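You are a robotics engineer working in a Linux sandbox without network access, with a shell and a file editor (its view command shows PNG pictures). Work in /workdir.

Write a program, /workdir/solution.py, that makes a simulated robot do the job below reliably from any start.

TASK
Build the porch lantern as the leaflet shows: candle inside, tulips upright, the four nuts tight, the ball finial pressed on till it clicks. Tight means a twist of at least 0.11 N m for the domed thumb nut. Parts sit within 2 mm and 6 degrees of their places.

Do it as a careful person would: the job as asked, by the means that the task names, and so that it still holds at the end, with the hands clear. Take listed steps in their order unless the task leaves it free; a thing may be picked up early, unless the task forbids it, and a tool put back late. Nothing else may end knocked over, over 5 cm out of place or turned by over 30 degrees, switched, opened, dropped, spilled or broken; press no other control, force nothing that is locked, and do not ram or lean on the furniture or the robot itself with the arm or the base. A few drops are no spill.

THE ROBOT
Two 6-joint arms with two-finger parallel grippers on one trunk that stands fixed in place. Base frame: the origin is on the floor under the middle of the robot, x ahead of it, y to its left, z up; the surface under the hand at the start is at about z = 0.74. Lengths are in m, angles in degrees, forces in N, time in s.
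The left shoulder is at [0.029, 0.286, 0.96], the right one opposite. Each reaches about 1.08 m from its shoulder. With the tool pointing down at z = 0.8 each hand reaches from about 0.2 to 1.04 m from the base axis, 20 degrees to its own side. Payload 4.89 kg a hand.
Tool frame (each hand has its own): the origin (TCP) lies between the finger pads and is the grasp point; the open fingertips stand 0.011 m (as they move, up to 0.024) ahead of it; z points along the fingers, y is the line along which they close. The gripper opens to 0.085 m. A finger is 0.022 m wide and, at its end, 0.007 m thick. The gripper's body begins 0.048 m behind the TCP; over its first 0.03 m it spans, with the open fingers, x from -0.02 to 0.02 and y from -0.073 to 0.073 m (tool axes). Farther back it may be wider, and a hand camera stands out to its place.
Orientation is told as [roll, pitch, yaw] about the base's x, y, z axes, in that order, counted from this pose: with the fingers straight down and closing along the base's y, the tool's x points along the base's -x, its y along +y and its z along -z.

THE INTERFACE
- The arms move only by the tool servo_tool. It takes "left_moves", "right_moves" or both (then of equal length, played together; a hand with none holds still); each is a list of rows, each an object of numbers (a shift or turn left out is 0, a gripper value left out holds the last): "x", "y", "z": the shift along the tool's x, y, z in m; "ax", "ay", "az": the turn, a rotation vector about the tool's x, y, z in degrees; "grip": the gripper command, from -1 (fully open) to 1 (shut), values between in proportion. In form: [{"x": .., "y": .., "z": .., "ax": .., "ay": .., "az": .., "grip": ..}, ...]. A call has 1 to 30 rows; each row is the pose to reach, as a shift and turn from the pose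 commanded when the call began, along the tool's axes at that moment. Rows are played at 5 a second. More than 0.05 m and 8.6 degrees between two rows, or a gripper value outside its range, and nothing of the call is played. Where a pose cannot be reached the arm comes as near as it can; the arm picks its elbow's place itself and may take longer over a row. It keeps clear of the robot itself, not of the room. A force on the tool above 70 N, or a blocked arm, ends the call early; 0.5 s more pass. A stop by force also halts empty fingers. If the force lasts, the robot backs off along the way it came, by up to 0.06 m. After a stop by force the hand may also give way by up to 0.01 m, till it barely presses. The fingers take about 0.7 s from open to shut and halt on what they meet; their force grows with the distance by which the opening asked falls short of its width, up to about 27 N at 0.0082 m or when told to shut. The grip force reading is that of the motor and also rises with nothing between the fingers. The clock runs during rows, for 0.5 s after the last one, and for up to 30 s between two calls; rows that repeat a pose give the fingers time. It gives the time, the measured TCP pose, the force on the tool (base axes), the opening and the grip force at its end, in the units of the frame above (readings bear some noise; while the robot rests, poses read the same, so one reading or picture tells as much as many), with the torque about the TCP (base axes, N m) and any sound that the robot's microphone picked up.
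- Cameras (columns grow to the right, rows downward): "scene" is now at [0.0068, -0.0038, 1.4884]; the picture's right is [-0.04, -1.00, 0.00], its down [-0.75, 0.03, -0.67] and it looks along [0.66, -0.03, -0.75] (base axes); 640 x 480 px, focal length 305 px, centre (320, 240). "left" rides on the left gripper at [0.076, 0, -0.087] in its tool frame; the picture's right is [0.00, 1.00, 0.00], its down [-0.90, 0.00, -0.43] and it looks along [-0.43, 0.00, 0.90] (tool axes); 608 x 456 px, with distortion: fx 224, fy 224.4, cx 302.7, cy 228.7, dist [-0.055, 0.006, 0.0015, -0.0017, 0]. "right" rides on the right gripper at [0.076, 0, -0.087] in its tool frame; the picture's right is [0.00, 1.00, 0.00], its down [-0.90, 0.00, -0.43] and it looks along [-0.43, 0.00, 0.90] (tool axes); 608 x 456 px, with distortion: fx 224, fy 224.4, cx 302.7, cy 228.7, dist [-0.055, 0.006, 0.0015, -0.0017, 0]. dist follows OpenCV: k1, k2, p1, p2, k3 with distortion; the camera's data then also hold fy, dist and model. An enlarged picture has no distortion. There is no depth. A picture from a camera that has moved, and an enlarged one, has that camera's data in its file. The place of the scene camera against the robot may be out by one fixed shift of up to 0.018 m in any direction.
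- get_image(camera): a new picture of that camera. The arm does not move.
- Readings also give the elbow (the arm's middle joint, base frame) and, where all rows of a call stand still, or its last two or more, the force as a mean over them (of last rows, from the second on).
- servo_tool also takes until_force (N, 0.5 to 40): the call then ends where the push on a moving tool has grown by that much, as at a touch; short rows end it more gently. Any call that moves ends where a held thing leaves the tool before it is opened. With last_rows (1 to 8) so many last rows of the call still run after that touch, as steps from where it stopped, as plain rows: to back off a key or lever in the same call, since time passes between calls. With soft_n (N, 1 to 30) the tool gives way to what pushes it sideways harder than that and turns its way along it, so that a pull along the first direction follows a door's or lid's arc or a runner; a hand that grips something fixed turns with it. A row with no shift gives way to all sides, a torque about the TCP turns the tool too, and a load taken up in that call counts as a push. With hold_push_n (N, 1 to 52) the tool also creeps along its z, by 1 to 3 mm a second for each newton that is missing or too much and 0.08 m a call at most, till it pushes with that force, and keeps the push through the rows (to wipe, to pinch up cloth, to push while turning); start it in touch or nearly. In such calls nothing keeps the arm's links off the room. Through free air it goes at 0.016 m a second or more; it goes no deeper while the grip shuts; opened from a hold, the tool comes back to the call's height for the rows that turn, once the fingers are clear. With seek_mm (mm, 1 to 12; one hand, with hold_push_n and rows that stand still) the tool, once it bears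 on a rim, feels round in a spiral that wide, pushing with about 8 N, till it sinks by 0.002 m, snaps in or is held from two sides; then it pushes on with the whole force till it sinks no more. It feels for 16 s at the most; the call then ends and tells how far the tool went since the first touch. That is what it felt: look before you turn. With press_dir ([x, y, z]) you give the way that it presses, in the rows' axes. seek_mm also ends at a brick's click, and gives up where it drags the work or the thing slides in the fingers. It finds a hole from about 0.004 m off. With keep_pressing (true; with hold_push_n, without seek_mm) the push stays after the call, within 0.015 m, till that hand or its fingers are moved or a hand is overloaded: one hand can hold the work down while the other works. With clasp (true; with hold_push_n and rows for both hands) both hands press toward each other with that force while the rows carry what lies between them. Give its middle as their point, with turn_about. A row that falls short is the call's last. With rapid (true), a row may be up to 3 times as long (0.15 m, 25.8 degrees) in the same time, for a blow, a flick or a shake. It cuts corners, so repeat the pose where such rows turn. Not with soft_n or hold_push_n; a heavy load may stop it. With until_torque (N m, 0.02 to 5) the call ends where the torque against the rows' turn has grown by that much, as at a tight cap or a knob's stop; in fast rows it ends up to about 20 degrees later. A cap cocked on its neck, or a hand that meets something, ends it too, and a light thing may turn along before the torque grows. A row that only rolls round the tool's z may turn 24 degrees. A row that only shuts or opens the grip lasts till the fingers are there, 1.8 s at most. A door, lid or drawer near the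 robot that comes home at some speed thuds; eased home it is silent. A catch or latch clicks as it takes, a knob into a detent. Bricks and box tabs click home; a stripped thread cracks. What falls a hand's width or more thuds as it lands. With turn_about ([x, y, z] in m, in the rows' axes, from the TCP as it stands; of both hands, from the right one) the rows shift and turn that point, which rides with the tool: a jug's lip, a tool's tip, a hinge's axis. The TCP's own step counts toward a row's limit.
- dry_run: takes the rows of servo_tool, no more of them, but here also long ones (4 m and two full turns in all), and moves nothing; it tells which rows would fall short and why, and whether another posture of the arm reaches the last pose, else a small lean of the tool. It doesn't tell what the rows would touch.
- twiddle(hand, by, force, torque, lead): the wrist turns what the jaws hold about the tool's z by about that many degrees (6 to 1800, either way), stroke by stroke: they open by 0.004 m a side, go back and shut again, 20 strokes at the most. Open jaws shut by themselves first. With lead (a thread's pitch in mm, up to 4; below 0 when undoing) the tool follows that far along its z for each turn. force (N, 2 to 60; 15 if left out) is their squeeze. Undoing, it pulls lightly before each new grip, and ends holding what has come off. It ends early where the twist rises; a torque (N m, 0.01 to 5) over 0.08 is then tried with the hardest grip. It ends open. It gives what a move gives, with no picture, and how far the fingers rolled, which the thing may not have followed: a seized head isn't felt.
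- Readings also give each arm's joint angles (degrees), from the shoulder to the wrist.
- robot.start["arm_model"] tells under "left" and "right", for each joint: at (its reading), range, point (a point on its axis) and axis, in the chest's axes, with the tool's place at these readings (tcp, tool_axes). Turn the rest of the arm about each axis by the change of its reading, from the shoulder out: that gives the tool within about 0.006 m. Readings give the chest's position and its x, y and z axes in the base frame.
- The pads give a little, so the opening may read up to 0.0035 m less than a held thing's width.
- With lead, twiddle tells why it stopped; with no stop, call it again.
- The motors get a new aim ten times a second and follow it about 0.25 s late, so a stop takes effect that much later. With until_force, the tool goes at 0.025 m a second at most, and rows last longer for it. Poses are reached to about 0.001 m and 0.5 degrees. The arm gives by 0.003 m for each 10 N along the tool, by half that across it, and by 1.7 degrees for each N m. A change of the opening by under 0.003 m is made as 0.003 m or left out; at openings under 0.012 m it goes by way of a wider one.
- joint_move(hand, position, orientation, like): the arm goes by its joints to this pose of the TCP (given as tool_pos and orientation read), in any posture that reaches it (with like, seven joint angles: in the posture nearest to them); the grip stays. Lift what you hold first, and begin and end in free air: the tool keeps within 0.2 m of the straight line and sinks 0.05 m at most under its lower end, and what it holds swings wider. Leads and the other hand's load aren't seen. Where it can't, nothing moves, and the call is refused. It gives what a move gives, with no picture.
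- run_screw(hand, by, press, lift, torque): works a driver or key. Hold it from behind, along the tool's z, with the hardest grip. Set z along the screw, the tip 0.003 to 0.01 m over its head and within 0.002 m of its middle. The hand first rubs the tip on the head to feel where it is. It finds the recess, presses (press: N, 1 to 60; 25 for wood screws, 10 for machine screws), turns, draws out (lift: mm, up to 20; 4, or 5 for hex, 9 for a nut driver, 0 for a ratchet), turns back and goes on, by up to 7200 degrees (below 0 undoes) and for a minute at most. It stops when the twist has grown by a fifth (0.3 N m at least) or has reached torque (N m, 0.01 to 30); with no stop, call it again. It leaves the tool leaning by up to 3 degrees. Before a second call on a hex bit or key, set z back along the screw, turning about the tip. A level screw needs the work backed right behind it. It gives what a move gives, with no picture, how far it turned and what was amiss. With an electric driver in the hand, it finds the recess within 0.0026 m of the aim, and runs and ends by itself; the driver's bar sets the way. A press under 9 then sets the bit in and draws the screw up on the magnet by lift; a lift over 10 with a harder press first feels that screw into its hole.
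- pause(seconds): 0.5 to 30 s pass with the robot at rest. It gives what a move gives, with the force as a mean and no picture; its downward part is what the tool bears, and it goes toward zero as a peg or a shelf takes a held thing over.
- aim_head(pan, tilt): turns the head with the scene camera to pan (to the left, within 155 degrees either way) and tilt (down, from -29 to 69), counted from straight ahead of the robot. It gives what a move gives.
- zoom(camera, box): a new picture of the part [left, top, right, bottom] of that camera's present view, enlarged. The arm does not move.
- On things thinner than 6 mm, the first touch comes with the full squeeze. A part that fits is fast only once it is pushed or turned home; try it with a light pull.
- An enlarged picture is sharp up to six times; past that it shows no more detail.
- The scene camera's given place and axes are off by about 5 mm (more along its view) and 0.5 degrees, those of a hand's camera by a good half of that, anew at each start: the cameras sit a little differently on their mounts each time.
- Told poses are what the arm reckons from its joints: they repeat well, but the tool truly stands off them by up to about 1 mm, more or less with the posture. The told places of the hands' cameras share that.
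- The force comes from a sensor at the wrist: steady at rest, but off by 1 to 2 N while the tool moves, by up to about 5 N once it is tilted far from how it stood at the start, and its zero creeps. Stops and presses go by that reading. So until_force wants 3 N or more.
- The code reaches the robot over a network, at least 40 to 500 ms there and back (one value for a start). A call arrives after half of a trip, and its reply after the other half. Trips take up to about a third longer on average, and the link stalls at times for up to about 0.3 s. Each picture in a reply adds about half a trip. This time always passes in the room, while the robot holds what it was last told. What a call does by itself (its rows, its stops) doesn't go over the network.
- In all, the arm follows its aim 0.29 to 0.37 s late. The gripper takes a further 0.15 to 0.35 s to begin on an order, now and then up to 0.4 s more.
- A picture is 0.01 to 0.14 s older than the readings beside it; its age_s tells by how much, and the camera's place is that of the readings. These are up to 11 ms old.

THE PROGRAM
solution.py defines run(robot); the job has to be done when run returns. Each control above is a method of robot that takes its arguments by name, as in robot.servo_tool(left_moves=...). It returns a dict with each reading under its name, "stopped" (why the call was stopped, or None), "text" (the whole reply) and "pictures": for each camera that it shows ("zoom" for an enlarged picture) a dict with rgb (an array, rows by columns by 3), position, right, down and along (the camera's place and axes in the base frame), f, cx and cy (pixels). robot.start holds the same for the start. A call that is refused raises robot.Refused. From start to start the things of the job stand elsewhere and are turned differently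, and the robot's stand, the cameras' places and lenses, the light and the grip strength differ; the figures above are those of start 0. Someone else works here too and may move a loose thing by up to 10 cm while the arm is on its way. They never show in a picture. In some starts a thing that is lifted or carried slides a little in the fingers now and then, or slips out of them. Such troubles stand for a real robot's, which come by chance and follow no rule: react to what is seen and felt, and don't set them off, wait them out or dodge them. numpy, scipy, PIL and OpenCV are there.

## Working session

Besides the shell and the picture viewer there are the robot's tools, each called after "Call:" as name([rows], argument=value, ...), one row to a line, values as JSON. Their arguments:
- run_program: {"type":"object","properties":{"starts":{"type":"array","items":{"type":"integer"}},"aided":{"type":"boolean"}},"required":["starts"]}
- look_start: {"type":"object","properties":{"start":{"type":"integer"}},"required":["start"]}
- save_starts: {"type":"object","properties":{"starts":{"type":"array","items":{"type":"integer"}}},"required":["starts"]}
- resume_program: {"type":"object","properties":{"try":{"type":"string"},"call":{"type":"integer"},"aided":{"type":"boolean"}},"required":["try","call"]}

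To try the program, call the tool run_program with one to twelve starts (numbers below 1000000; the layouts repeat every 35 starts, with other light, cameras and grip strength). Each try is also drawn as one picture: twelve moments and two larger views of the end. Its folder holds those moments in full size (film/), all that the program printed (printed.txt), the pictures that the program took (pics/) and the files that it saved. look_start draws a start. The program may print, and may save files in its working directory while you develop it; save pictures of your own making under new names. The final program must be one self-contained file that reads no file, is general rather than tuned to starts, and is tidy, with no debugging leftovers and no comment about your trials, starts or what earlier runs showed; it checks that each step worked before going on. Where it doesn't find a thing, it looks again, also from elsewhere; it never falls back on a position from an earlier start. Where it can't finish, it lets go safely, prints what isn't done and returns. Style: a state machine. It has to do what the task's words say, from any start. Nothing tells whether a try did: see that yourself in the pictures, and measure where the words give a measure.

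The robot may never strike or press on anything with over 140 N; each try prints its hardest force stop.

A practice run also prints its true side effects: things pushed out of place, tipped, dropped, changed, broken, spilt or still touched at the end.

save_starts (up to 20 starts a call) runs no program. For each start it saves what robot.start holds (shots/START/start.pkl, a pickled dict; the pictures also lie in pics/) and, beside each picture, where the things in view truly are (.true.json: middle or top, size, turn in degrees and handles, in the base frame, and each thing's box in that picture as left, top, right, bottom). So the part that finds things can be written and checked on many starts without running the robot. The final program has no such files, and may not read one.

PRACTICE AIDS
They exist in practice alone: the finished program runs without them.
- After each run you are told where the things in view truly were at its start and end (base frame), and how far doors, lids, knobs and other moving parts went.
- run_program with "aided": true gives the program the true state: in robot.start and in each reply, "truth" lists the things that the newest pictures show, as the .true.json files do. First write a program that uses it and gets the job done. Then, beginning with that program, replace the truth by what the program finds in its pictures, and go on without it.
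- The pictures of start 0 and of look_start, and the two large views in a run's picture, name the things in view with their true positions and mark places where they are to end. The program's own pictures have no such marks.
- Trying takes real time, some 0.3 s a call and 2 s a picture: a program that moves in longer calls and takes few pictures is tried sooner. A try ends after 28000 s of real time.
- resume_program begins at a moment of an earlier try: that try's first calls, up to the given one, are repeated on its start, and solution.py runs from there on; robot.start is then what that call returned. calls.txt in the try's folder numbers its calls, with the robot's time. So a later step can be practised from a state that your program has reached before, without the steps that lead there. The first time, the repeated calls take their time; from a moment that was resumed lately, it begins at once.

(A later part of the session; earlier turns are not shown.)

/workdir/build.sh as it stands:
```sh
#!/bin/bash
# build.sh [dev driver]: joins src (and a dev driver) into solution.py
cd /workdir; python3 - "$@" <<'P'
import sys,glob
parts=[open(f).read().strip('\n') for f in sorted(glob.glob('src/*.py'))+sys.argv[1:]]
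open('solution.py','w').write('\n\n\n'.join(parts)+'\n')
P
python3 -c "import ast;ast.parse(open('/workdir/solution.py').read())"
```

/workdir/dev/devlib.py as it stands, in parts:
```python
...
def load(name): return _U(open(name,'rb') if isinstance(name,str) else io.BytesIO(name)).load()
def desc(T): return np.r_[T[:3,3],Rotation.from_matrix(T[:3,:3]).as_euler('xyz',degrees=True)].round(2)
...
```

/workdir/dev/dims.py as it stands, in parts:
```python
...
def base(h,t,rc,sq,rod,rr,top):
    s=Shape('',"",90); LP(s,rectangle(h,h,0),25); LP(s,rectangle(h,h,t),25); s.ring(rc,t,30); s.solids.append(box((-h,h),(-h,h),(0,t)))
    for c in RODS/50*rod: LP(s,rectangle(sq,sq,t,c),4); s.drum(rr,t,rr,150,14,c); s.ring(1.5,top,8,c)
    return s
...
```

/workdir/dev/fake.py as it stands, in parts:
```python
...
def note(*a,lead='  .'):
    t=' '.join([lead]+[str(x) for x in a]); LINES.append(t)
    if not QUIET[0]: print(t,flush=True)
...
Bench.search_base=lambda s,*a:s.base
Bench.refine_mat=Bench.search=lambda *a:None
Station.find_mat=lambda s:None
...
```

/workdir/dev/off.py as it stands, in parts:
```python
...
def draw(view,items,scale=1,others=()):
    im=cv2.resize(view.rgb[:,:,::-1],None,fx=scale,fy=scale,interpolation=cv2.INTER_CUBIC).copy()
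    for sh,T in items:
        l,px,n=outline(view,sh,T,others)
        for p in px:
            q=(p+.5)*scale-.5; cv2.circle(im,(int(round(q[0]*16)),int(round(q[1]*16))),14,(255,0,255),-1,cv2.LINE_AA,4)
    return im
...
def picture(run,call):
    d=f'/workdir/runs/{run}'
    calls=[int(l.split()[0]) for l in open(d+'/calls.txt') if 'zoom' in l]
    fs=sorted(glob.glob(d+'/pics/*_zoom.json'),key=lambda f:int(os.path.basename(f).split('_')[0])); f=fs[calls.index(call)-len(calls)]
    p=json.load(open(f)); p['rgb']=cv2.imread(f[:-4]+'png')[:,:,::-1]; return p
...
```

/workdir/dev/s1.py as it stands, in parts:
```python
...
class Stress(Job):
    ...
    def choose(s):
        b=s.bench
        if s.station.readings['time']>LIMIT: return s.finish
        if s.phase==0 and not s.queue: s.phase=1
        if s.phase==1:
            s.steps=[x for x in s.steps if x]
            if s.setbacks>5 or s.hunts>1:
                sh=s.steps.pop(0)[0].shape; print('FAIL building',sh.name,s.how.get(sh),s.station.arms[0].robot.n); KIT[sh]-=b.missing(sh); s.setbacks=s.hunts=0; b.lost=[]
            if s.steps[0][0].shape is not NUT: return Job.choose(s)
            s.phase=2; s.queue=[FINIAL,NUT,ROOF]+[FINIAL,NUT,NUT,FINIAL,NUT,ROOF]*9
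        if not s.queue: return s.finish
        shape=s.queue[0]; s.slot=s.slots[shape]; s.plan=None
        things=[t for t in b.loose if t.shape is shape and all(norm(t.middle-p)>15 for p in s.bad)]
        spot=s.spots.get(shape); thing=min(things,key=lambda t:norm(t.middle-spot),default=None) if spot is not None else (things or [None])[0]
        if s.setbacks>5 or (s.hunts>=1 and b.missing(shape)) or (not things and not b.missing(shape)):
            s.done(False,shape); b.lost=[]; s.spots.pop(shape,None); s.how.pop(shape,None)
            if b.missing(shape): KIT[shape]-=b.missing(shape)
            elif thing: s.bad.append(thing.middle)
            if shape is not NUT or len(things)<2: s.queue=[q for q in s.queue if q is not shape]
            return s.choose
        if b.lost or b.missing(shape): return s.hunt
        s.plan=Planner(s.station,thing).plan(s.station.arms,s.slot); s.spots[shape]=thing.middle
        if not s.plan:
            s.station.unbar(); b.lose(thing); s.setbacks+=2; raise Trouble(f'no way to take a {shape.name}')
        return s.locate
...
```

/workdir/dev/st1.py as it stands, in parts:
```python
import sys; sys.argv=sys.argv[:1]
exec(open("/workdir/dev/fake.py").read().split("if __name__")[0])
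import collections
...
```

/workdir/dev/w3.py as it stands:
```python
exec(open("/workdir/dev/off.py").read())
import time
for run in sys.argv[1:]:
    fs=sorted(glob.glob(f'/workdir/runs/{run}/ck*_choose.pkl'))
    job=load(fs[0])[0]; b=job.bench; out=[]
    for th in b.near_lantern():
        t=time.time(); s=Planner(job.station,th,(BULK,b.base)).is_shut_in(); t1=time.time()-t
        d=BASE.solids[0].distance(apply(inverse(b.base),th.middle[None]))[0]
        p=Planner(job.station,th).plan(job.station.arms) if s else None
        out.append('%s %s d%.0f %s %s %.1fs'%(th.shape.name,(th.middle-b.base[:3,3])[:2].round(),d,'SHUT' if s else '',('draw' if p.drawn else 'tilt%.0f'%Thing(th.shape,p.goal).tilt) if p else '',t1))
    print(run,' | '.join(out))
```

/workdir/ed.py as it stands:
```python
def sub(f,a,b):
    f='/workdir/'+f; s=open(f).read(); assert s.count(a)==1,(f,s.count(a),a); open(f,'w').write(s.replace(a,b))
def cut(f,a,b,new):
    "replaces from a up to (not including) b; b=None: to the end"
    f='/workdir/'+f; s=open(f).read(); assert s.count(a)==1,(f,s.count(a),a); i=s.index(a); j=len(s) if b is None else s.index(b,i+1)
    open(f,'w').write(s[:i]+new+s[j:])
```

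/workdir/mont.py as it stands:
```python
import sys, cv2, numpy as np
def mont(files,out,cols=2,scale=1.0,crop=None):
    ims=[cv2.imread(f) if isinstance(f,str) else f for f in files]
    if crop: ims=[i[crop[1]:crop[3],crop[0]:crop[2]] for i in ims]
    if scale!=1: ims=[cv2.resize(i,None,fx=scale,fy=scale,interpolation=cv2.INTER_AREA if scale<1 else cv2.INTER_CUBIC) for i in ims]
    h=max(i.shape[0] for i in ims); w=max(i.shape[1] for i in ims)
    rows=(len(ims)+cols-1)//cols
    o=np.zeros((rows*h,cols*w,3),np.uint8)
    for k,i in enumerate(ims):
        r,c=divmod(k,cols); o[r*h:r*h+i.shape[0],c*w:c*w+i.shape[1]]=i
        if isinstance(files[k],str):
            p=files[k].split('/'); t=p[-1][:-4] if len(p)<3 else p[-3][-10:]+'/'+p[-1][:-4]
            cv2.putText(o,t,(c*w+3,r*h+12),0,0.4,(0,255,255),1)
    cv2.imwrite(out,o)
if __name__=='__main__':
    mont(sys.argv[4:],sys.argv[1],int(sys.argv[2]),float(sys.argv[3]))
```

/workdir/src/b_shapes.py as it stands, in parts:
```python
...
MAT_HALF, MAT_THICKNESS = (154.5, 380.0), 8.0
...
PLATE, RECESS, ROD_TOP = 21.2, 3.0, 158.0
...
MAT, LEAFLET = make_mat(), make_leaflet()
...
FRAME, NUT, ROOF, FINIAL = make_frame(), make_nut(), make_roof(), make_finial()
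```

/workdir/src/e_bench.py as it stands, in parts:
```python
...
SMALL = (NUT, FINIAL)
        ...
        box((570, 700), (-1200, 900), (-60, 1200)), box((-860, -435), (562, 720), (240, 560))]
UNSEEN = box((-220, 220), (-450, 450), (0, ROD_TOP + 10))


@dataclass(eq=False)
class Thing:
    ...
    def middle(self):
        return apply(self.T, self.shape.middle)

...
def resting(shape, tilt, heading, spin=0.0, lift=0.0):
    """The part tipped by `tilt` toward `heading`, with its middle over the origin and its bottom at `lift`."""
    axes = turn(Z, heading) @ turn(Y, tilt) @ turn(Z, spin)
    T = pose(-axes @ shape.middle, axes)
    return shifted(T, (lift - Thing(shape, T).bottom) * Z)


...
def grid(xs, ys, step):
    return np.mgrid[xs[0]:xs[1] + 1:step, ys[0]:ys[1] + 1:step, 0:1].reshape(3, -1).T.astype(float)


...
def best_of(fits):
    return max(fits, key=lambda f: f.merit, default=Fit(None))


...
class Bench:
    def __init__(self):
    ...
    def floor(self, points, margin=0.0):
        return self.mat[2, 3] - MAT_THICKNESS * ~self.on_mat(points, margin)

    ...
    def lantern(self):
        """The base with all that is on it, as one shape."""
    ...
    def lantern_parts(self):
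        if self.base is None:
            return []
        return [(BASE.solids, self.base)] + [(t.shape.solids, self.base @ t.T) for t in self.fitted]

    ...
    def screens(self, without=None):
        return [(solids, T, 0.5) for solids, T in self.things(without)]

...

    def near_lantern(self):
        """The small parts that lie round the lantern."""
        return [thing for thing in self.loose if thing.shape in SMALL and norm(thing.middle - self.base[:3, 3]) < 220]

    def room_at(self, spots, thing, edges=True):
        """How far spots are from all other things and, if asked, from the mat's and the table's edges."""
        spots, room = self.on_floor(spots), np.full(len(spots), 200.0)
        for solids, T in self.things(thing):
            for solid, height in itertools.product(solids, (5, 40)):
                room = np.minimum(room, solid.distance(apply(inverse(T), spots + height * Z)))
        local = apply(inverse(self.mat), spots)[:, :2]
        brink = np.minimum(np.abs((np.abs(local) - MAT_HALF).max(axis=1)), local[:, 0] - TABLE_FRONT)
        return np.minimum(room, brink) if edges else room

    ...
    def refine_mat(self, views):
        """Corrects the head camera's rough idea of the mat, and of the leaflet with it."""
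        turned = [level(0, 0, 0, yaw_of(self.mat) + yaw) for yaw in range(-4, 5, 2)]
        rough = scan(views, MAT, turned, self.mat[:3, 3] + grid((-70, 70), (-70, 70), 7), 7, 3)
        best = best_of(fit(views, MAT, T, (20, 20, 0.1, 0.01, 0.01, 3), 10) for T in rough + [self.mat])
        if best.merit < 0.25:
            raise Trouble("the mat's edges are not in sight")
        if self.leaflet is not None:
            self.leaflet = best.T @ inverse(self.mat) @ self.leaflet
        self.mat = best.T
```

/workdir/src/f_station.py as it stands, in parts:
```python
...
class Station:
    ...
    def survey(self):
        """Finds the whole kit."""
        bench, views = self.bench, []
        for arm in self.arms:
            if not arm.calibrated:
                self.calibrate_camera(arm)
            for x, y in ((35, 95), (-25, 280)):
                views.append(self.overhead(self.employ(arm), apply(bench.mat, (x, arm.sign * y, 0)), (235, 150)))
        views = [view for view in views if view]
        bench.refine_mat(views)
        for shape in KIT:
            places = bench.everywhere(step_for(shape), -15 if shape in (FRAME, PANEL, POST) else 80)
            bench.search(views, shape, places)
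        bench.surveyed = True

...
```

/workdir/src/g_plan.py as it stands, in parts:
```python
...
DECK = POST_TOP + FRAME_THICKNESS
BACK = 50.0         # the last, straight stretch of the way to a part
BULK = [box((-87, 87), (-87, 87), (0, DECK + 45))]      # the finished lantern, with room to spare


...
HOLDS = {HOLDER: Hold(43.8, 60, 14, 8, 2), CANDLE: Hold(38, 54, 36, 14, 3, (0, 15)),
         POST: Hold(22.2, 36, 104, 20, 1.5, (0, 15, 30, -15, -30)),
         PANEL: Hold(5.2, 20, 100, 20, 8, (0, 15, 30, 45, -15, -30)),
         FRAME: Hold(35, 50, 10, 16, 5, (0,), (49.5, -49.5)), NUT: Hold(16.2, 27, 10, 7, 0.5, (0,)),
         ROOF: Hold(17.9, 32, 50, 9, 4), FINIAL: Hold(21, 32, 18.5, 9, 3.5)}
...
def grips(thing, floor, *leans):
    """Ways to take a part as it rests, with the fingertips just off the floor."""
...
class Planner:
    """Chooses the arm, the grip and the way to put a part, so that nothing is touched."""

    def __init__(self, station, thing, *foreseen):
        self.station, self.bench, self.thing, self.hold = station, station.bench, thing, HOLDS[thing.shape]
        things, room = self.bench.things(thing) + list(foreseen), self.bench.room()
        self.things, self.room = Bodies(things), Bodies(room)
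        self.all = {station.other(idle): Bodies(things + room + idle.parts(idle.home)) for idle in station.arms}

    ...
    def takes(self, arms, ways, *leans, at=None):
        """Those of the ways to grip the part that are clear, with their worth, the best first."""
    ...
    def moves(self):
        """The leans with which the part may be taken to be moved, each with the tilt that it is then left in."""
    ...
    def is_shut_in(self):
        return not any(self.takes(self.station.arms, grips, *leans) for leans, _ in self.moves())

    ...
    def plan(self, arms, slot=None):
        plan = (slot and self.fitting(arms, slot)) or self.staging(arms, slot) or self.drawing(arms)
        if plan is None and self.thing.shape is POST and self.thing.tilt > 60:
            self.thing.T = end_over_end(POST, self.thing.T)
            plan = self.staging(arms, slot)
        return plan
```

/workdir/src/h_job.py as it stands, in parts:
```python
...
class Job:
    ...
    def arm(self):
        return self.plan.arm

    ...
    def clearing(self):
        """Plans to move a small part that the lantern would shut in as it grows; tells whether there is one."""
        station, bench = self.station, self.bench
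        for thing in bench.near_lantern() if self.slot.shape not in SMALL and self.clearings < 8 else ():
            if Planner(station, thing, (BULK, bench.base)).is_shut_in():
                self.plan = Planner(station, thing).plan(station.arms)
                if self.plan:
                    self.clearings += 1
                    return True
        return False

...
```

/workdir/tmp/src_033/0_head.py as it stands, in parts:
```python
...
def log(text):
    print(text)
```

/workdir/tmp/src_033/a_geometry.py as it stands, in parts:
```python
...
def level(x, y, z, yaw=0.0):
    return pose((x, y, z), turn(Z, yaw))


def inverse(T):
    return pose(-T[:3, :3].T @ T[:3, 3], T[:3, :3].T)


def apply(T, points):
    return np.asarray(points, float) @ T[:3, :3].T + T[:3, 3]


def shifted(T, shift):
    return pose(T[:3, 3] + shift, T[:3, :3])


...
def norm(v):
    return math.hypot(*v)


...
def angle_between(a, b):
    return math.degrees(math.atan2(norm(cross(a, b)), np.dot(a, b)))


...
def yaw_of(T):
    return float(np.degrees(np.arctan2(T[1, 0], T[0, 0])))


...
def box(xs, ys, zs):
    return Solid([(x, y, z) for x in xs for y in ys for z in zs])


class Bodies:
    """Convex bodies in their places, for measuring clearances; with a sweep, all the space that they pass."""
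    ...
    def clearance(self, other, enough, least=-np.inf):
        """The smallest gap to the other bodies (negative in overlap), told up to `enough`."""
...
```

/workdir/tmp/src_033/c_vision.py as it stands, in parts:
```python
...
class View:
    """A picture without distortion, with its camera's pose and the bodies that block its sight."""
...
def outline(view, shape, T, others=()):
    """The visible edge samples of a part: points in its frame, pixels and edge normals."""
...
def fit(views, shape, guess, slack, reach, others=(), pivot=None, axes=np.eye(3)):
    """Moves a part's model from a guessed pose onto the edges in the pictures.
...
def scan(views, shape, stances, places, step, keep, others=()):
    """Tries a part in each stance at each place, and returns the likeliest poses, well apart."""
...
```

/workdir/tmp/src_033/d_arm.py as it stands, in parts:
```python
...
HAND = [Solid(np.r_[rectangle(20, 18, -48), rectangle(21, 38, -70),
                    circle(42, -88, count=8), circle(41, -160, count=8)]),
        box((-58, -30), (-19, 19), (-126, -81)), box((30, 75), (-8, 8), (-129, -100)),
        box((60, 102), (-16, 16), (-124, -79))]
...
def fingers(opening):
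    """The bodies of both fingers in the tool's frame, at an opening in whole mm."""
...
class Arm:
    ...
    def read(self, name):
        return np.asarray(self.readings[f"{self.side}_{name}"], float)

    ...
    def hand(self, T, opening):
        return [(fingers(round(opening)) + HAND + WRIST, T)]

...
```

```bash
cd /workdir/dev; cat > w4.py <<'P'
exec(open("/workdir/dev/off.py").read())
for run in ('035_start60','035_start25'):
  for k in (0,):
    fs=sorted(glob.glob(f'/workdir/runs/{run}/ck*_choose.pkl'))
    job=load(fs[k])[0]; b=job.bench
    th=next(t for t in b.loose if t.shape is FINIAL)
    print(run,'fin',th.middle.round(),th.tilt,th.heading,'leaflet',apply(inverse(b.leaflet),th.middle).round(),desc(b.leaflet),'mat',apply(inverse(b.mat),th.middle).round(),desc(b.base))
    pl=Planner(job.station,th); arm=job.station.arms[0]
    for leans,_ in pl.moves():
        for g in grips(th,b.floor(th.middle),*leans):
            T=th.T@g.T; H=Bodies(arm.hand(T,g.gape))
            print('  ',leans[0],'yaw %.0f lean %.0f'%(yaw_of(T),angle_between(T[:3,2],-Z)),'room %.1f base %.1f leaf %.1f'%(H.clearance(pl.room,9),H.clearance(Bodies(b.lantern_parts()),30),H.clearance(Bodies([(LEAFLET.solids,b.leaflet)]),30)),end='|') if H.clearance(pl.things,9)>-3 else None
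    print()
P
OMP_NUM_THREADS=1 python3 w4.py | cut -c1-2500; grep -n "finial" ../runs/035_start25/log.txt | cut -c1-160 | sed -n 1,45p; cd ..; python3 mont.py tmp/m1.png 2 1 runs/035_start60/k182_finial.jpg runs/035_start60/k183_finial.jpg
```

```text
035_start60 fin [614.  84. 754.] 153.06902178439935 -36.982984863544154 leaflet [ -19. -146.   -2.] [641.42 228.57 755.25  -0.26   0.64  -3.29] mat [169. -26.   6.] [475.85  93.84 748.56   0.     0.    10.13]
   150 yaw 156 lean 8 room -0.9 base 21.0 leaf -1.8|   165 yaw 172 lean 16 room 0.4 base 3.8 leaf 5.1|
035_start25 fin [613.  84. 755.] 157.73486994087455 -37.826634738816125 leaflet [ -26. -139.   17.] [646.97 221.83 735.56  -0.5    0.95  -3.47] mat [168. -26.   6.] [475.09  94.77 748.31   0.     0.     9.87]
   135 yaw 131 lean 24 room -4.4 base 30.0 leaf 2.4|   150 yaw 142 lean 8 room -4.8 base 26.3 leaf 5.6|   150 yaw 129 lean 10 room -6.0 base 20.7 leaf 4.8|   150 yaw 116 lean 15 room -7.3 base 6.7 leaf 5.5|   150 yaw 168 lean 15 room 0.6 base 26.9 leaf 3.9|   150 yaw 155 lean 10 room -0.2 base 28.6 leaf 7.2|   150 yaw -51 lean 10 room -6.0 base 20.7 leaf -0.4|   150 yaw -64 lean 15 room -7.3 base 6.7 leaf 5.5|   165 yaw 142 lean 7 room -6.3 base -1.4 leaf 5.6|   165 yaw 128 lean 9 room -6.8 base 3.1 leaf 5.4|   165 yaw 113 lean 12 room -7.4 base -0.9 leaf 6.2|   165 yaw 99 lean 16 room -7.9 base 0.7 leaf 7.8|   165 yaw -175 lean 16 room 0.1 base 21.7 leaf 16.9|   165 yaw 171 lean 12 room 0.6 base 8.1 leaf 12.5|   165 yaw 157 lean 9 room -3.0 base -2.3 leaf 8.8|   165 yaw -23 lean 9 room -3.0 base 28.3 leaf 2.3|   165 yaw -38 lean 7 room -6.3 base 18.9 leaf 5.6|   165 yaw -52 lean 9 room -6.8 base 3.4 leaf 5.4|   165 yaw -67 lean 12 room -7.4 base -0.9 leaf 6.2|   165 yaw -81 lean 16 room -7.9 base 0.7 leaf 7.8|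   180 yaw 126 lean 22 room -6.9 base 2.6 leaf 8.7|   180 yaw -22 lean 22 room -3.0 base 7.6 leaf 11.6|   180 yaw -38 lean 22 room -6.3 base 2.0 leaf 8.3|   180 yaw -54 lean 22 room -6.9 base 2.6 leaf 8.7|   180 yaw 126 lean 22 room -6.9 base 2.6 leaf 8.7|   180 yaw -22 lean 22 room -3.0 base 7.6 leaf 11.6|   180 yaw -38 lean 22 room -6.3 base 2.0 leaf 8.3|   180 yaw -54 lean 22 room -6.9 base 2.6 leaf 8.7|
20:  . found a finial [612.5  84.3 754.6] tilt 157.73 merit 0.69
555: [564 t=2004 k172] locate finial left
556:  . measure finial [609.87  87.69 766.88 180.    27.52 141.16] 0.74 0.92 82
557: [567 t=2016 k173] approach finial left
559:  . measure finial [609.85  88.92 766.7  180.    28.44 138.94] 0.82 0.9 81
560: [570 t=2026 k174] grasp finial left
563: [574 t=2040 k174] draw finial left
564: [576 t=2046 k174] leave finial left
565: [578 t=2050 k174] choose finial left
566: [578 t=2050 k174] locate finial right
567:  . measure finial [609.47  33.34 766.76 180.    28.11 141.54] 0.8 0.93 82
568: [582 t=2064 k175] approach finial right
570:  . measure finial [ 609.51   33.33  766.44 -180.     28.91  141.23] 0.77 0.96 166
571: [584 t=2072 k176] grasp finial right
574: [588 t=2086 k176] draw finial right
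575: [590 t=2091 k176] leave finial right
576: [592 t=2095 k176] choose finial right
577: [592 t=2095 k176] locate finial right
578:  . measure finial [577.7   20.06 774.56 180.    29.15 141.6 ] 0.8 0.95 82
579: [594 t=2102 k177] approach finial right
581:  . measure finial [577.58  19.96 774.73 180.    28.78 141.67] 0.77 0.94 164
582: [596 t=2109 k178] grasp finial right
585: [600 t=2122 k178] lift finial right
587: [602 t=2124 k179] set_down finial right
590: [606 t=2136 k180] leave finial right
591: [608 t=2140 k180] choose finial right
592: [608 t=2140 k180] locate finial right
593:  . measure finial [ 540.73 -148.35  756.56    0.     83.5   -31.26] 0.83 1.0 70
594: [610 t=2146 k181] approach finial right
596:  . measure finial [ 540.52 -148.56  756.84    0.     83.51  -31.04] 0.73 0.99 146
597: [613 t=2157 k182] grasp finial right
600: [617 t=2170 k182] lift finial right
602: [619 t=2171 k183] set_down finial right
605: [624 t=2186 k184] leave finial right
606: [626 t=2190 k184] choose finial right
607: [626 t=2190 k184] locate finial right
608:  . measure finial [ 550.61 -159.44  748.23   -0.01   -0.01  179.97] 0.8 1.0 52
609: [628 t=2196 k185] approach finial right
611:  . measure finial [ 550.67 -159.37  748.3    -0.02   -0.01  179.94] 0.78 0.99 122
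612: [630 t=2204 k186] grasp finial right
615: [634 t=2216 k186] lift finial right
617: [636 t=2218 k187] carry finial right
618: [637 t=2223 k187] align finial right
622: [641 t=2228 k190] insert finial right
624: [642 t=2232 k190] press finial right
```

View /workdir/tmp/m1.png

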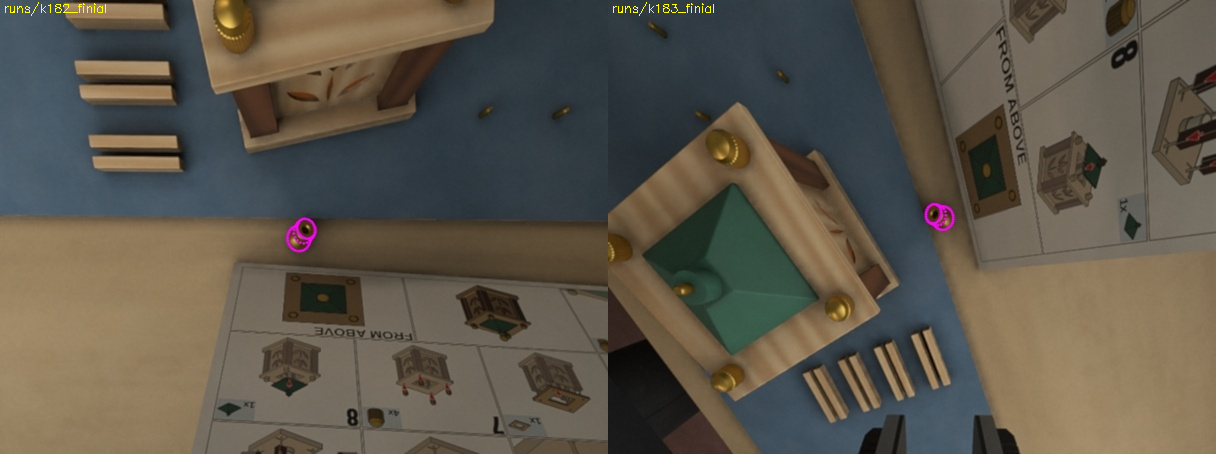

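```bash
cd /workdir/dev; cat tidyrun.py; cat r2.py | head -30; grep -n "^def \|^class " ../src/c_vision.py; sed -n '/^def fit(/,/^def /p' ../src/c_vision.py
```

```text
"views of a tidy run (no checkpoints), calibrated on the base"
exec(open("/workdir/dev/off.py").read())
def pics(run):
    return sorted(glob.glob(f'/workdir/runs/{run}/pics/*_zoom.json'),key=lambda f:int(os.path.basename(f).split('_')[0]))
def pic(f):
    p=json.load(open(f)); p['rgb']=cv2.imread(f[:-4]+'png')[:,:,::-1]; return p
def setup(run,base,side):
    fs=pics(run); fs=fs[1:12] if side=='left' else fs[12:23]
    vs=[View(pic(f)) for f in fs]
    c,T=calibrate(vs[:9],BASE,base,np.eye(4))
    b=Bench(); b.base=level(*T[:3,3],yaw_of(T))
    return c,b,vs
def named(run,n,c,cast=np.zeros(3,np.float32)): return View(pic(f'/workdir/runs/{run}/pics/{n:03d}_zoom.json'),None,c,(),cast)
"regression of the survey's search on the stored overhead views"
import sys
SRC=sys.argv[1]
exec(open("/workdir/dev/off.py").read().replace('/workdir/src',SRC))
QUIET=True
found=[]
def note(*a,**k):
    if a and a[0]=='found a': found.append((a[1],a[2],a[4],a[6]))
runs=sorted(sum((glob.glob(f'/workdir/runs/{p}_start*') for p in sys.argv[3:]),[]))
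out={}
for d in runs:
    job,_,n,_=load(sorted(glob.glob(d+'/ck*_choose.pkl'))[0]); old=job.bench; run=os.path.basename(d)
    calls=[int(l.split()[0]) for l in open(d+'/calls.txt') if 'zoom' in l and int(l.split()[0])<=n]
    ps=[picture(run,c) for c in calls]; idx=[i for i,p in enumerate(ps) if p['f']<360]
    views=[]
    for j,i in enumerate(idx):
        arm=job.station.arms[0 if i<len(ps)*0.7 else 1]; p=ps[i]
        v=View(p,None,arm.correction,(),getattr(arm,'cast',np.zeros(3,np.float32))); views.append((arm,v))
    b=Bench(); b.mat=old.mat; b.leaflet=old.leaflet; b.base=old.base
    for arm,v in views:
        tool=v.told@inverse(arm.mount); v.blockers=[(fingers(85)+HAND[:1],tool,1.5)]; v.balance(b.everywhere(10,-30))
    views=[v for _,v in views]; found.clear(); t=_time.time()
    for shape in KIT:
        if shape in STANDS:
            for th in old.loose:
                if th.shape is shape: b.add(shape,th.T)
        else: b.search(views,shape,b.everywhere(step_for(shape),80))
    out[run]=list(found)
    print(run,len(views),f'{_time.time()-t:.0f}s',' '.join(f'{n[:2]}:{m:.2f}/{t:.0f}'+('' if any(th.shape.name==n and norm((th.middle-p)[:2])<8 for th in old.loose) else f'NEW{p}') for n,p,t,m in found),'MISSING',[s.name for s in KIT if b.missing(s)],flush=True)
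11:def toned(rgb):
16:def told_pose(picture):
21:class View:
97:def hidden_from(eye, points, things):
111:def sample(image, pixels):
117:def outline(view, shape, T, others=()):
131:class Edges:
163:def steepest(slopes, near):
173:def find_edges(view, shape, T, reach, others=()):
197:def nudged(T, step, pivot):
203:class Fit:
214:def colour_share(views, shape, T, others=()):
225:def fit(views, shape, guess, slack, reach, others=(), pivot=None, axes=np.eye(3)):
260:def look_up(view, image, places, points, layers=None):
273:def edge_layers(along):
277:def spread_for(view, step, depth):
281:def likeness(views, shape, T, step, others):
294:def scan(views, shape, stances, places, step, keep, others=()):
342:def calibrate(views, shape, guess, correction):
def fit(views, shape, guess, slack, reach, others=(), pivot=None, axes=np.eye(3)):
    """Moves a part's model from a guessed pose onto the edges in the pictures.

    slack: how far the guess may be off along (mm) and about (degrees) the given axes.
    reach: how far (mm) to look for edges at first. pivot: the point of the part that slack is about.
    """
    T, edges = guess.copy(), []
    pivot = shape.middle if pivot is None else pivot
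    frame = np.kron(np.eye(2), axes)
    stiffness = frame @ np.diag(1 / np.asarray(slack, float) ** 2) @ frame.T
    reaches = [reach]
    while reaches[-1] > 1.0:
        reaches.append(reaches[-1] * 0.5)
    for reach in reaches:
        edges = [e for e in (find_edges(v, shape, T, reach * 1.5, others) for v in views) if e]
        if not edges:
            return Fit(guess)
        for share in (0.7, 0.6, 0.5, 0.4, 0.35):
            centre = apply(T, pivot)
            off = np.r_[centre - apply(guess, pivot), rotvec(T[:3, :3] @ guess[:3, :3].T)]
            A, b = stiffness.copy(), -stiffness @ off
            if not shape.spin:
                A[3:, 3:] += 1e4 * np.outer(T[:3, 2], T[:3, 2])
            for e in edges:
                width = max(1.0, share * reach * e.scale)
                miss, weight = e.pull(T, width)
                J = e.slopes(T, centre)
                weight = weight / max(1.5, 0.5 * e.scale, width) ** 2
                A += J.T @ (J * weight[:, None])
                b += J.T @ (weight * miss)
            T = nudged(T, np.linalg.solve(A, b), centre)
    support = np.concatenate([e.support(T) for e in edges])
    return Fit(T, float(support.mean()), len(support), colour_share(views, shape, T, others))


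def look_up(view, image, places, points, layers=None):
```

```bash
cd /workdir/dev; cat > w5.py <<'P'
"leaflet refinement from the survey's overhead views"
exec(open("/workdir/dev/off.py").read())
def survey_views(run):
    d='/workdir/runs/'+run
    job,_,n,_=load(sorted(glob.glob(d+'/ck*_choose.pkl'))[0]); old=job.bench
    calls=[int(l.split()[0]) for l in open(d+'/calls.txt') if 'zoom' in l and int(l.split()[0])<=n]
    ps=[picture(run,c) for c in calls]; idx=[i for i,p in enumerate(ps) if p['f']<360 and i>0]
    views=[]
    for j,i in enumerate(idx):
        arm=job.station.arms[0 if i<len(ps)*0.56 else 1]; p=ps[i]
        v=View(p,None,arm.correction,(),arm.cast); tool=v.told@inverse(arm.mount); v.blockers=[(fingers(85)+HAND[:1],tool,1.5)]; views.append(v)
    return job,views
if __name__=='__main__':
  ims=[]
  for run in sys.argv[1:]:
    job,views=survey_views(run); b=job.bench; L=b.leaflet; t=_time.time()
    table=b.mat[2,3]-MAT_THICKNESS
    turned=[level(0,0,0,yaw_of(L)+y) for y in range(-6,7,2)]
    places=grid((-50,50),(-50,50),5)+(*L[:2,3],table)
    rough=scan(views,LEAFLET,turned,places,5,4,b.screens()[:0])
    fits=[fit(views,LEAFLET,T,(10,10,0.1,0.01,0.01,3),8) for T in rough]
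    best=best_of(fits)
    print(run,len(views),desc(inverse(L)@best.T),'mat',desc(inverse(b.mat)@best.T)[[0,1,5]],[round(f.merit,2) for f in fits],best.count,'%.1fs'%(_time.time()-t))
    v=max(views,key=lambda v:len(outline(v,LEAFLET,best.T)[1])); ims.append(draw(v,[(LEAFLET,best.T)]))
  for i,im in enumerate(ims[:4]): cv2.imwrite(f'/workdir/tmp/l{i}.png',im)
P
OMP_NUM_THREADS=1 python3 w5.py 035_start60 035_start25 035_start31 035_start37 035_start66 035_start29 035_start64 035_start39 035_start40 035_start46; cd ..; python3 mont.py tmp/m1.png 2 0.9 tmp/l0.png tmp/l1.png tmp/l2.png tmp/l3.png
```

```text
035_start60 4 [  8.83   1.25 -14.63   0.25  -0.65   0.34] mat [205.3  119.14  -2.97] [0.86, 0.32, 0.42, 0.73] 135 1.3s
035_start25 4 [ 3.   11.75  4.82  0.5  -0.96  0.35] mat [205.99 122.89  -3.04] [0.37, 0.8, 0.33, 0.34] 77 0.9s
035_start31 4 [  7.37   3.46 -14.57  -0.1   -0.37  -0.49] mat [223.96 -43.24 -12.51] [0.66, 0.26, 0.27, 0.14] 82 0.7s
035_start37 4 [ 7.01  7.41 -9.65 -0.92 -0.46 -1.2 ] mat [216.27 -44.13  -2.19] [0.78, 0.78, 0.78, 0.81] 133 1.0s
035_start66 4 [-0.54 -1.68 -3.77 -0.1  -0.39 -1.12] mat [224.09 -42.97 -12.38] [0.79, 0.26, 0.11, 0.25] 92 0.9s
035_start29 4 [ 11.58  -1.56 -20.39  -0.61  -0.25  -1.27] mat [229.89 -53.76  10.76] [0.85, 0.82, 0.94, 0.7] 90 0.8s
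035_start64 4 [ 1.81  2.58 -3.   -1.02 -0.43 -1.9 ] mat [229.45 -53.95  10.78] [0.88, 0.83, 0.83, 0.91] 108 1.1s
035_start39 4 [ 2.52 -1.14 -7.07 -0.72 -0.96 -0.18] mat [227.83  19.2    2.14] [0.41, 0.53, 0.09] 83 0.7s
035_start40 4 [-3.36 -1.18  1.15 -0.38 -0.34 -1.37] mat [200.25 -46.32   0.31] [0.75, 0.81, 0.75, 0.2] 106 0.8s
035_start46 4 [ 6.27  2.34 -9.89  0.31 -0.36  0.89] mat [228.55  82.32  -0.17] [0.88, 0.83, 0.74, 0.73] 81 0.8s
```

View /workdir/tmp/m1.png

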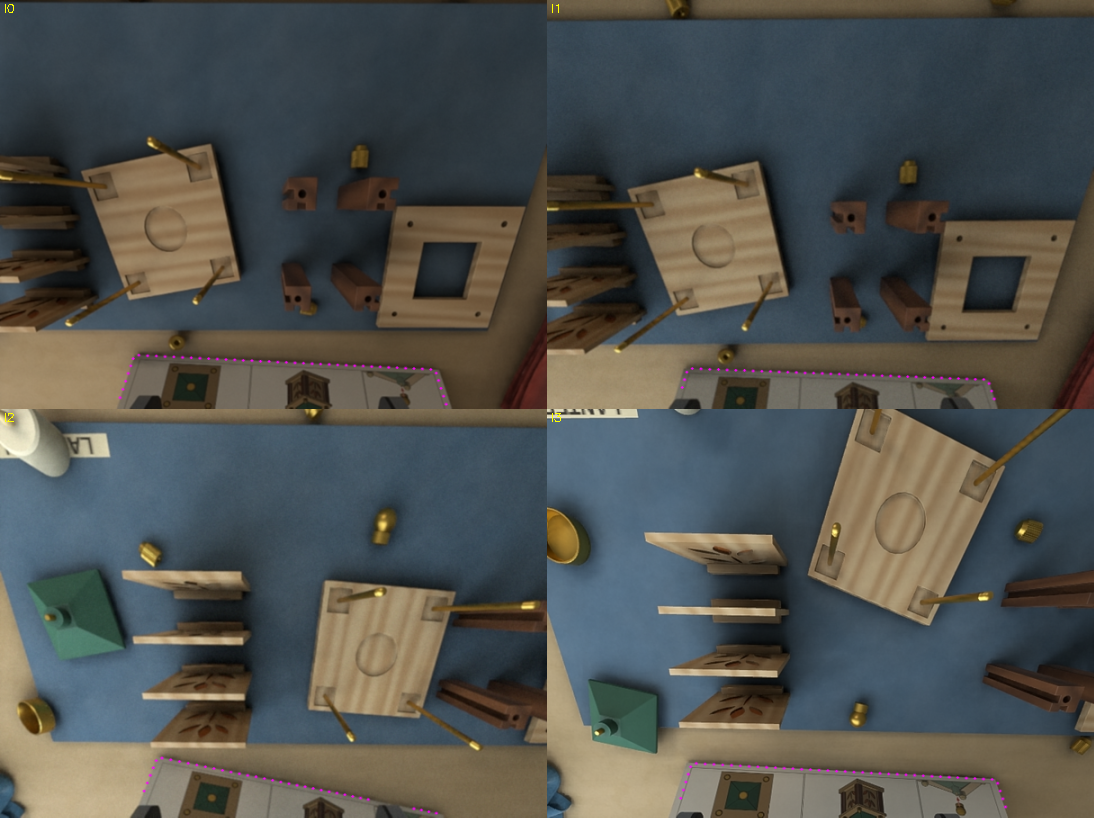

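```bash
cd /workdir; python3 - <<'P'
from ed import *
f='src/e_bench.py'
sub(f,'''            self.leaflet = best.T @ inverse(self.mat) @ self.leaflet
        self.mat = best.T
''','''            self.leaflet = best.T @ inverse(self.mat) @ self.leaflet
        self.mat = best.T

    def refine_leaflet(self, views):
        """Sets the leaflet down on the table where the hands' cameras see its foot."""
        turned = [level(0, 0, 0, yaw_of(self.leaflet) + yaw) for yaw in range(-6, 7, 2)]
        places = grid((-50, 50), (-50, 50), 5) + (*self.leaflet[:2, 3], self.mat[2, 3] - MAT_THICKNESS)
        best = best_of(fit(views, LEAFLET, T, (10, 10, 0.1, 0.01, 0.01, 3), 8)
                       for T in scan(views, LEAFLET, turned, places, 5, 6))
        note("leaflet", desc(inverse(self.leaflet) @ best.T) if best.score else None, best.merit, best.count)
        if best.merit > 0.5 and best.count > 40:
            self.leaflet = best.T
''')
sub('src/f_station.py','''        bench.refine_mat(views)
''','''        bench.refine_mat(views)
        if bench.leaflet is not None:
            bench.refine_leaflet(views)
''')
sub('dev/fake.py','Bench.refine_mat=Bench.search','Bench.refine_mat=Bench.refine_leaflet=Bench.search')
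f='src/g_plan.py'
sub(f,'''    def __init__(self, station, thing, *foreseen):
        self.station, self.bench, self.thing, self.hold = station, station.bench, thing, HOLDS[thing.shape]
        things, room = self.bench.things(thing) + list(foreseen), self.bench.room()
''','''    def __init__(self, station, thing, things=None):
        self.station, self.bench, self.thing, self.hold = station, station.bench, thing, HOLDS[thing.shape]
        things, room = things or self.bench.things(thing), self.bench.room()
''')
sub(f,'''BULK = [box((-87, 87), (-87, 87), (0, DECK + 45))]      # the finished lantern, with room to spare
''','')
f='src/e_bench.py'
cut(f,'    def near_lantern(self):','    def room_at(','''    def near_lantern(self):
        """The small parts that lie round the lantern."""
        return [thing for thing in self.loose if thing.shape in SMALL and norm(thing.middle - self.base[:3, 3]) < 220]

    def foreseen(self):
        """What will stand in the way of the small parts when their turn comes."""
        leaflet = [] if self.leaflet is None else [(LEAFLET.solids, self.leaflet)]
        return self.fixtures + leaflet + [(BULK, self.base)]

''')
sub(f,'''UNSEEN = box((-220, 220), (-450, 450), (0, ROD_TOP + 10))
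''','''UNSEEN = box((-220, 220), (-450, 450), (0, ROD_TOP + 10))
BULK = [box((-82, 82), (-82, 82), (0, ROD_TOP + 25))]       # the finished lantern, with room to spare
''')
sub('src/h_job.py','Planner(station, thing, (BULK, bench.base)).is_shut_in()','Planner(station, thing, bench.foreseen()).is_shut_in()')
P
cd dev; sed -i 's/Planner(job.station,th,(BULK,b.base))/Planner(job.station,th,b.foreseen())/' w3.py; OMP_NUM_THREADS=1 python3 w3.py $(cd ../runs; ls -d 035_* 032_* 030_*) | tr '|' '\n' | grep SHUT
cat > w6.py <<'P'
import sys; sys.argv=['x']
exec(open("/workdir/dev/w5.py").read().split("if __name__")[0])
rng=np.random.default_rng(0)
for run in ('035_start60','035_start25'):
    job,views=survey_views(run); b=job.bench; b.refine_leaflet(views); L=b.leaflet
    late=load([f for f in sorted(glob.glob(f'/workdir/runs/{run}/ck*_choose.pkl')) if len(load(f)[0].bench.fitted)==16][0])[0]; late.bench.leaflet=L
    for j in (job,late):
        th=next(t for t in j.bench.loose if t.shape is FINIAL); m=th.middle.copy(); out=[]
        for k in range(10):
            th.T=shifted(resting(FINIAL,152+rng.normal(0,3),-39+rng.normal(0,5)),(m[0]+rng.normal(0,1.5),m[1]+rng.normal(0,1.5),j.bench.mat[2,3]-8))
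            pl=Planner(j.station,th); p=pl.plan(j.station.arms); out.append(('-' if p is None else 'draw' if p.drawn else 'tilt%.0f'%Thing(FINIAL,p.goal).tilt)+'/%d'%len(pl.takes(j.station.arms,nips)))
        print(run,len(j.bench.fitted),out)
P
OMP_NUM_THREADS=1 python3 w6.py
```

```text
030_start14 finial [123.  29.] d49 SHUT tilt84 0.0s 
 nut [ 34. 116.] d50 SHUT  0.0s
030_start23 finial [ -82. -108.] d32 SHUT tilt84 0.0s 
 nut [-119.  -64.] d36 SHUT tilt0 0.0s
030_start44 finial [-127.  -48.] d60 SHUT tilt84 0.0s 
 nut [42. 96.] d32 SHUT  0.0s
032_start109 finial [-117.  -54.] d39 SHUT tilt84 0.0s 
 nut [ 61. 105.] d47 SHUT tilt90 0.0s
 nut [-197.   36.] d128 SHUT tilt90 0.0s 
032_start122 finial [-105.  -10.] d39 SHUT tilt0 0.0s 
035_start25 finial [137. -10.] d67 SHUT draw 0.1s 
 nut [-87.  99.] d37 SHUT tilt0 0.0s
035_start39 finial [-117.  -53.] d39 SHUT tilt84 0.0s 
 nut [ 65. 106.] d49 SHUT draw 0.0s
035_start60 finial [138. -10.] d67 SHUT  0.1s 
035_start64 nut [-87.  98.] d36 SHUT tilt0 0.0s 
  . leaflet [  8.83   1.25 -14.63   0.25  -0.65   0.34] 0.86 135
035_start60 0 ['draw/12', 'draw/14', 'draw/15', 'draw/12', 'draw/12', 'draw/14', 'draw/10', 'draw/10', 'draw/14', 'draw/12']Traceback (most recent call last):
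  File "/workdir/dev/w6.py", line 8, in <module>
    th=next(t for t in j.bench.loose if t.shape is FINIAL); m=th.middle.copy(); out=[]
StopIteration
```

```bash
cd /workdir; python3 - <<'P'
import glob,re,collections
C=collections.Counter(); S=collections.Counter(); n=0
for f in sorted(glob.glob('runs/0[23]*/log.txt')):
    L=open(f).read().splitlines()
    if not any('lantern is built' in l or 'not done' in l for l in L): continue
    n+=1; cur=None
    for l in L:
        m=re.match(r' \[\d+ t=\d+ k\d+\] (\w+) (\w*)',l)
        if m: cur=m.groups()
        if 'left the tool' in l and l.startswith('#'): C[cur]+=1
        if 'held SLID' in l: S[cur]+=1
print(n,C); print(S)
P
grep -h "^#" runs/035*/log.txt | grep -v "fitted a\|stands\|no way to take a fin" | cut -c1-90 | sort | uniq -c | sort -rn | head -20; grep -h "nut stands" runs/035*/log.txt | sort | uniq -c
```

```text
69 Counter({('set_down', 'nut'): 13, ('carry', 'nut'): 6, ('lift', 'nut'): 6, ('set_down', 'finial'): 2, ('lift', 'finial'): 2, ('lift', 'holder'): 1, ('carry', 'post'): 1, ('lift', 'roof'): 1})
Counter({('lift', 'nut'): 16, ('align', 'panel'): 15, ('align', 'holder'): 10, ('lift', 'panel'): 10, ('align', 'frame'): 7, ('align', 'post'): 7, ('lift', 'post'): 6, ('set_down', 'nut'): 6, ('lift', 'finial'): 5, ('align', 'roof'): 5, ('set_down', 'finial'): 4, ('lift', 'holder'): 4, ('grasp', 'panel'): 2, ('align', 'candle'): 2, ('grasp', 'finial'): 1, ('grasp', 'nut'): 1, ('set_down', 'holder'): 1, ('set_down', 'candle'): 1, ('set_down', 'roof'): 1, ('align', 'nut'): 1})
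      9 # the lantern is built
      2 # lift: the right arm stopped in row 4 (right hand): the held thing left the tool; the com
      1 # set_down: the right arm stopped in row 26 (right hand): the held thing left the tool; th
      1 # set_down: the right arm stopped in row 10 (right hand): the held thing left the tool; th
      1 # set_down: the left arm stopped in row 27 (left hand): the held thing left the tool; the 
      1 # set_down: the left arm stopped in row 16 (left hand): the held thing left the tool; the 
      1 # set_down: the left arm stopped in row 15 (left hand): the held thing left the tool; the 
      1 # not done: finial
      1 # lift: the left arm stopped in row 4 (left hand): the held thing left the tool; the comma
      1 # carry: the left arm stopped in row 9 (left hand): the held thing left the tool; the comm
      1 # carry: the left arm stopped in row 6 (left hand): the held thing left the tool; the comm
      1 # approach: the nut is not where it was
      1 # align: the lantern is not where it was
      6 # the nut stands 0.15 N m
      5 # the nut stands 0.16 N m
      8 # the nut stands 0.17 N m
      7 # the nut stands 0.18 N m
      1 # the nut stands 0.19 N m
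      3 # the nut stands 0.20 N m
      2 # the nut stands 0.21 N m
      2 # the nut stands 0.22 N m
      1 # the nut stands 0.23 N m
      2 # the nut stands 0.24 N m
      1 # the nut stands 0.26 N m
      1 # the nut stands 0.28 N m
      1 # the nut stands 0.31 N m
```

```bash
cd /workdir; sed -i 's/if s.steps\[0\]\[0\].shape is not NUT: return Job.choose(s)/if s.steps[0][0].shape is not NUT: return Job.choose(s)/' dev/s1.py; ./build.sh dev/devlib.py dev/s1.py
```

```text
(no output)
```

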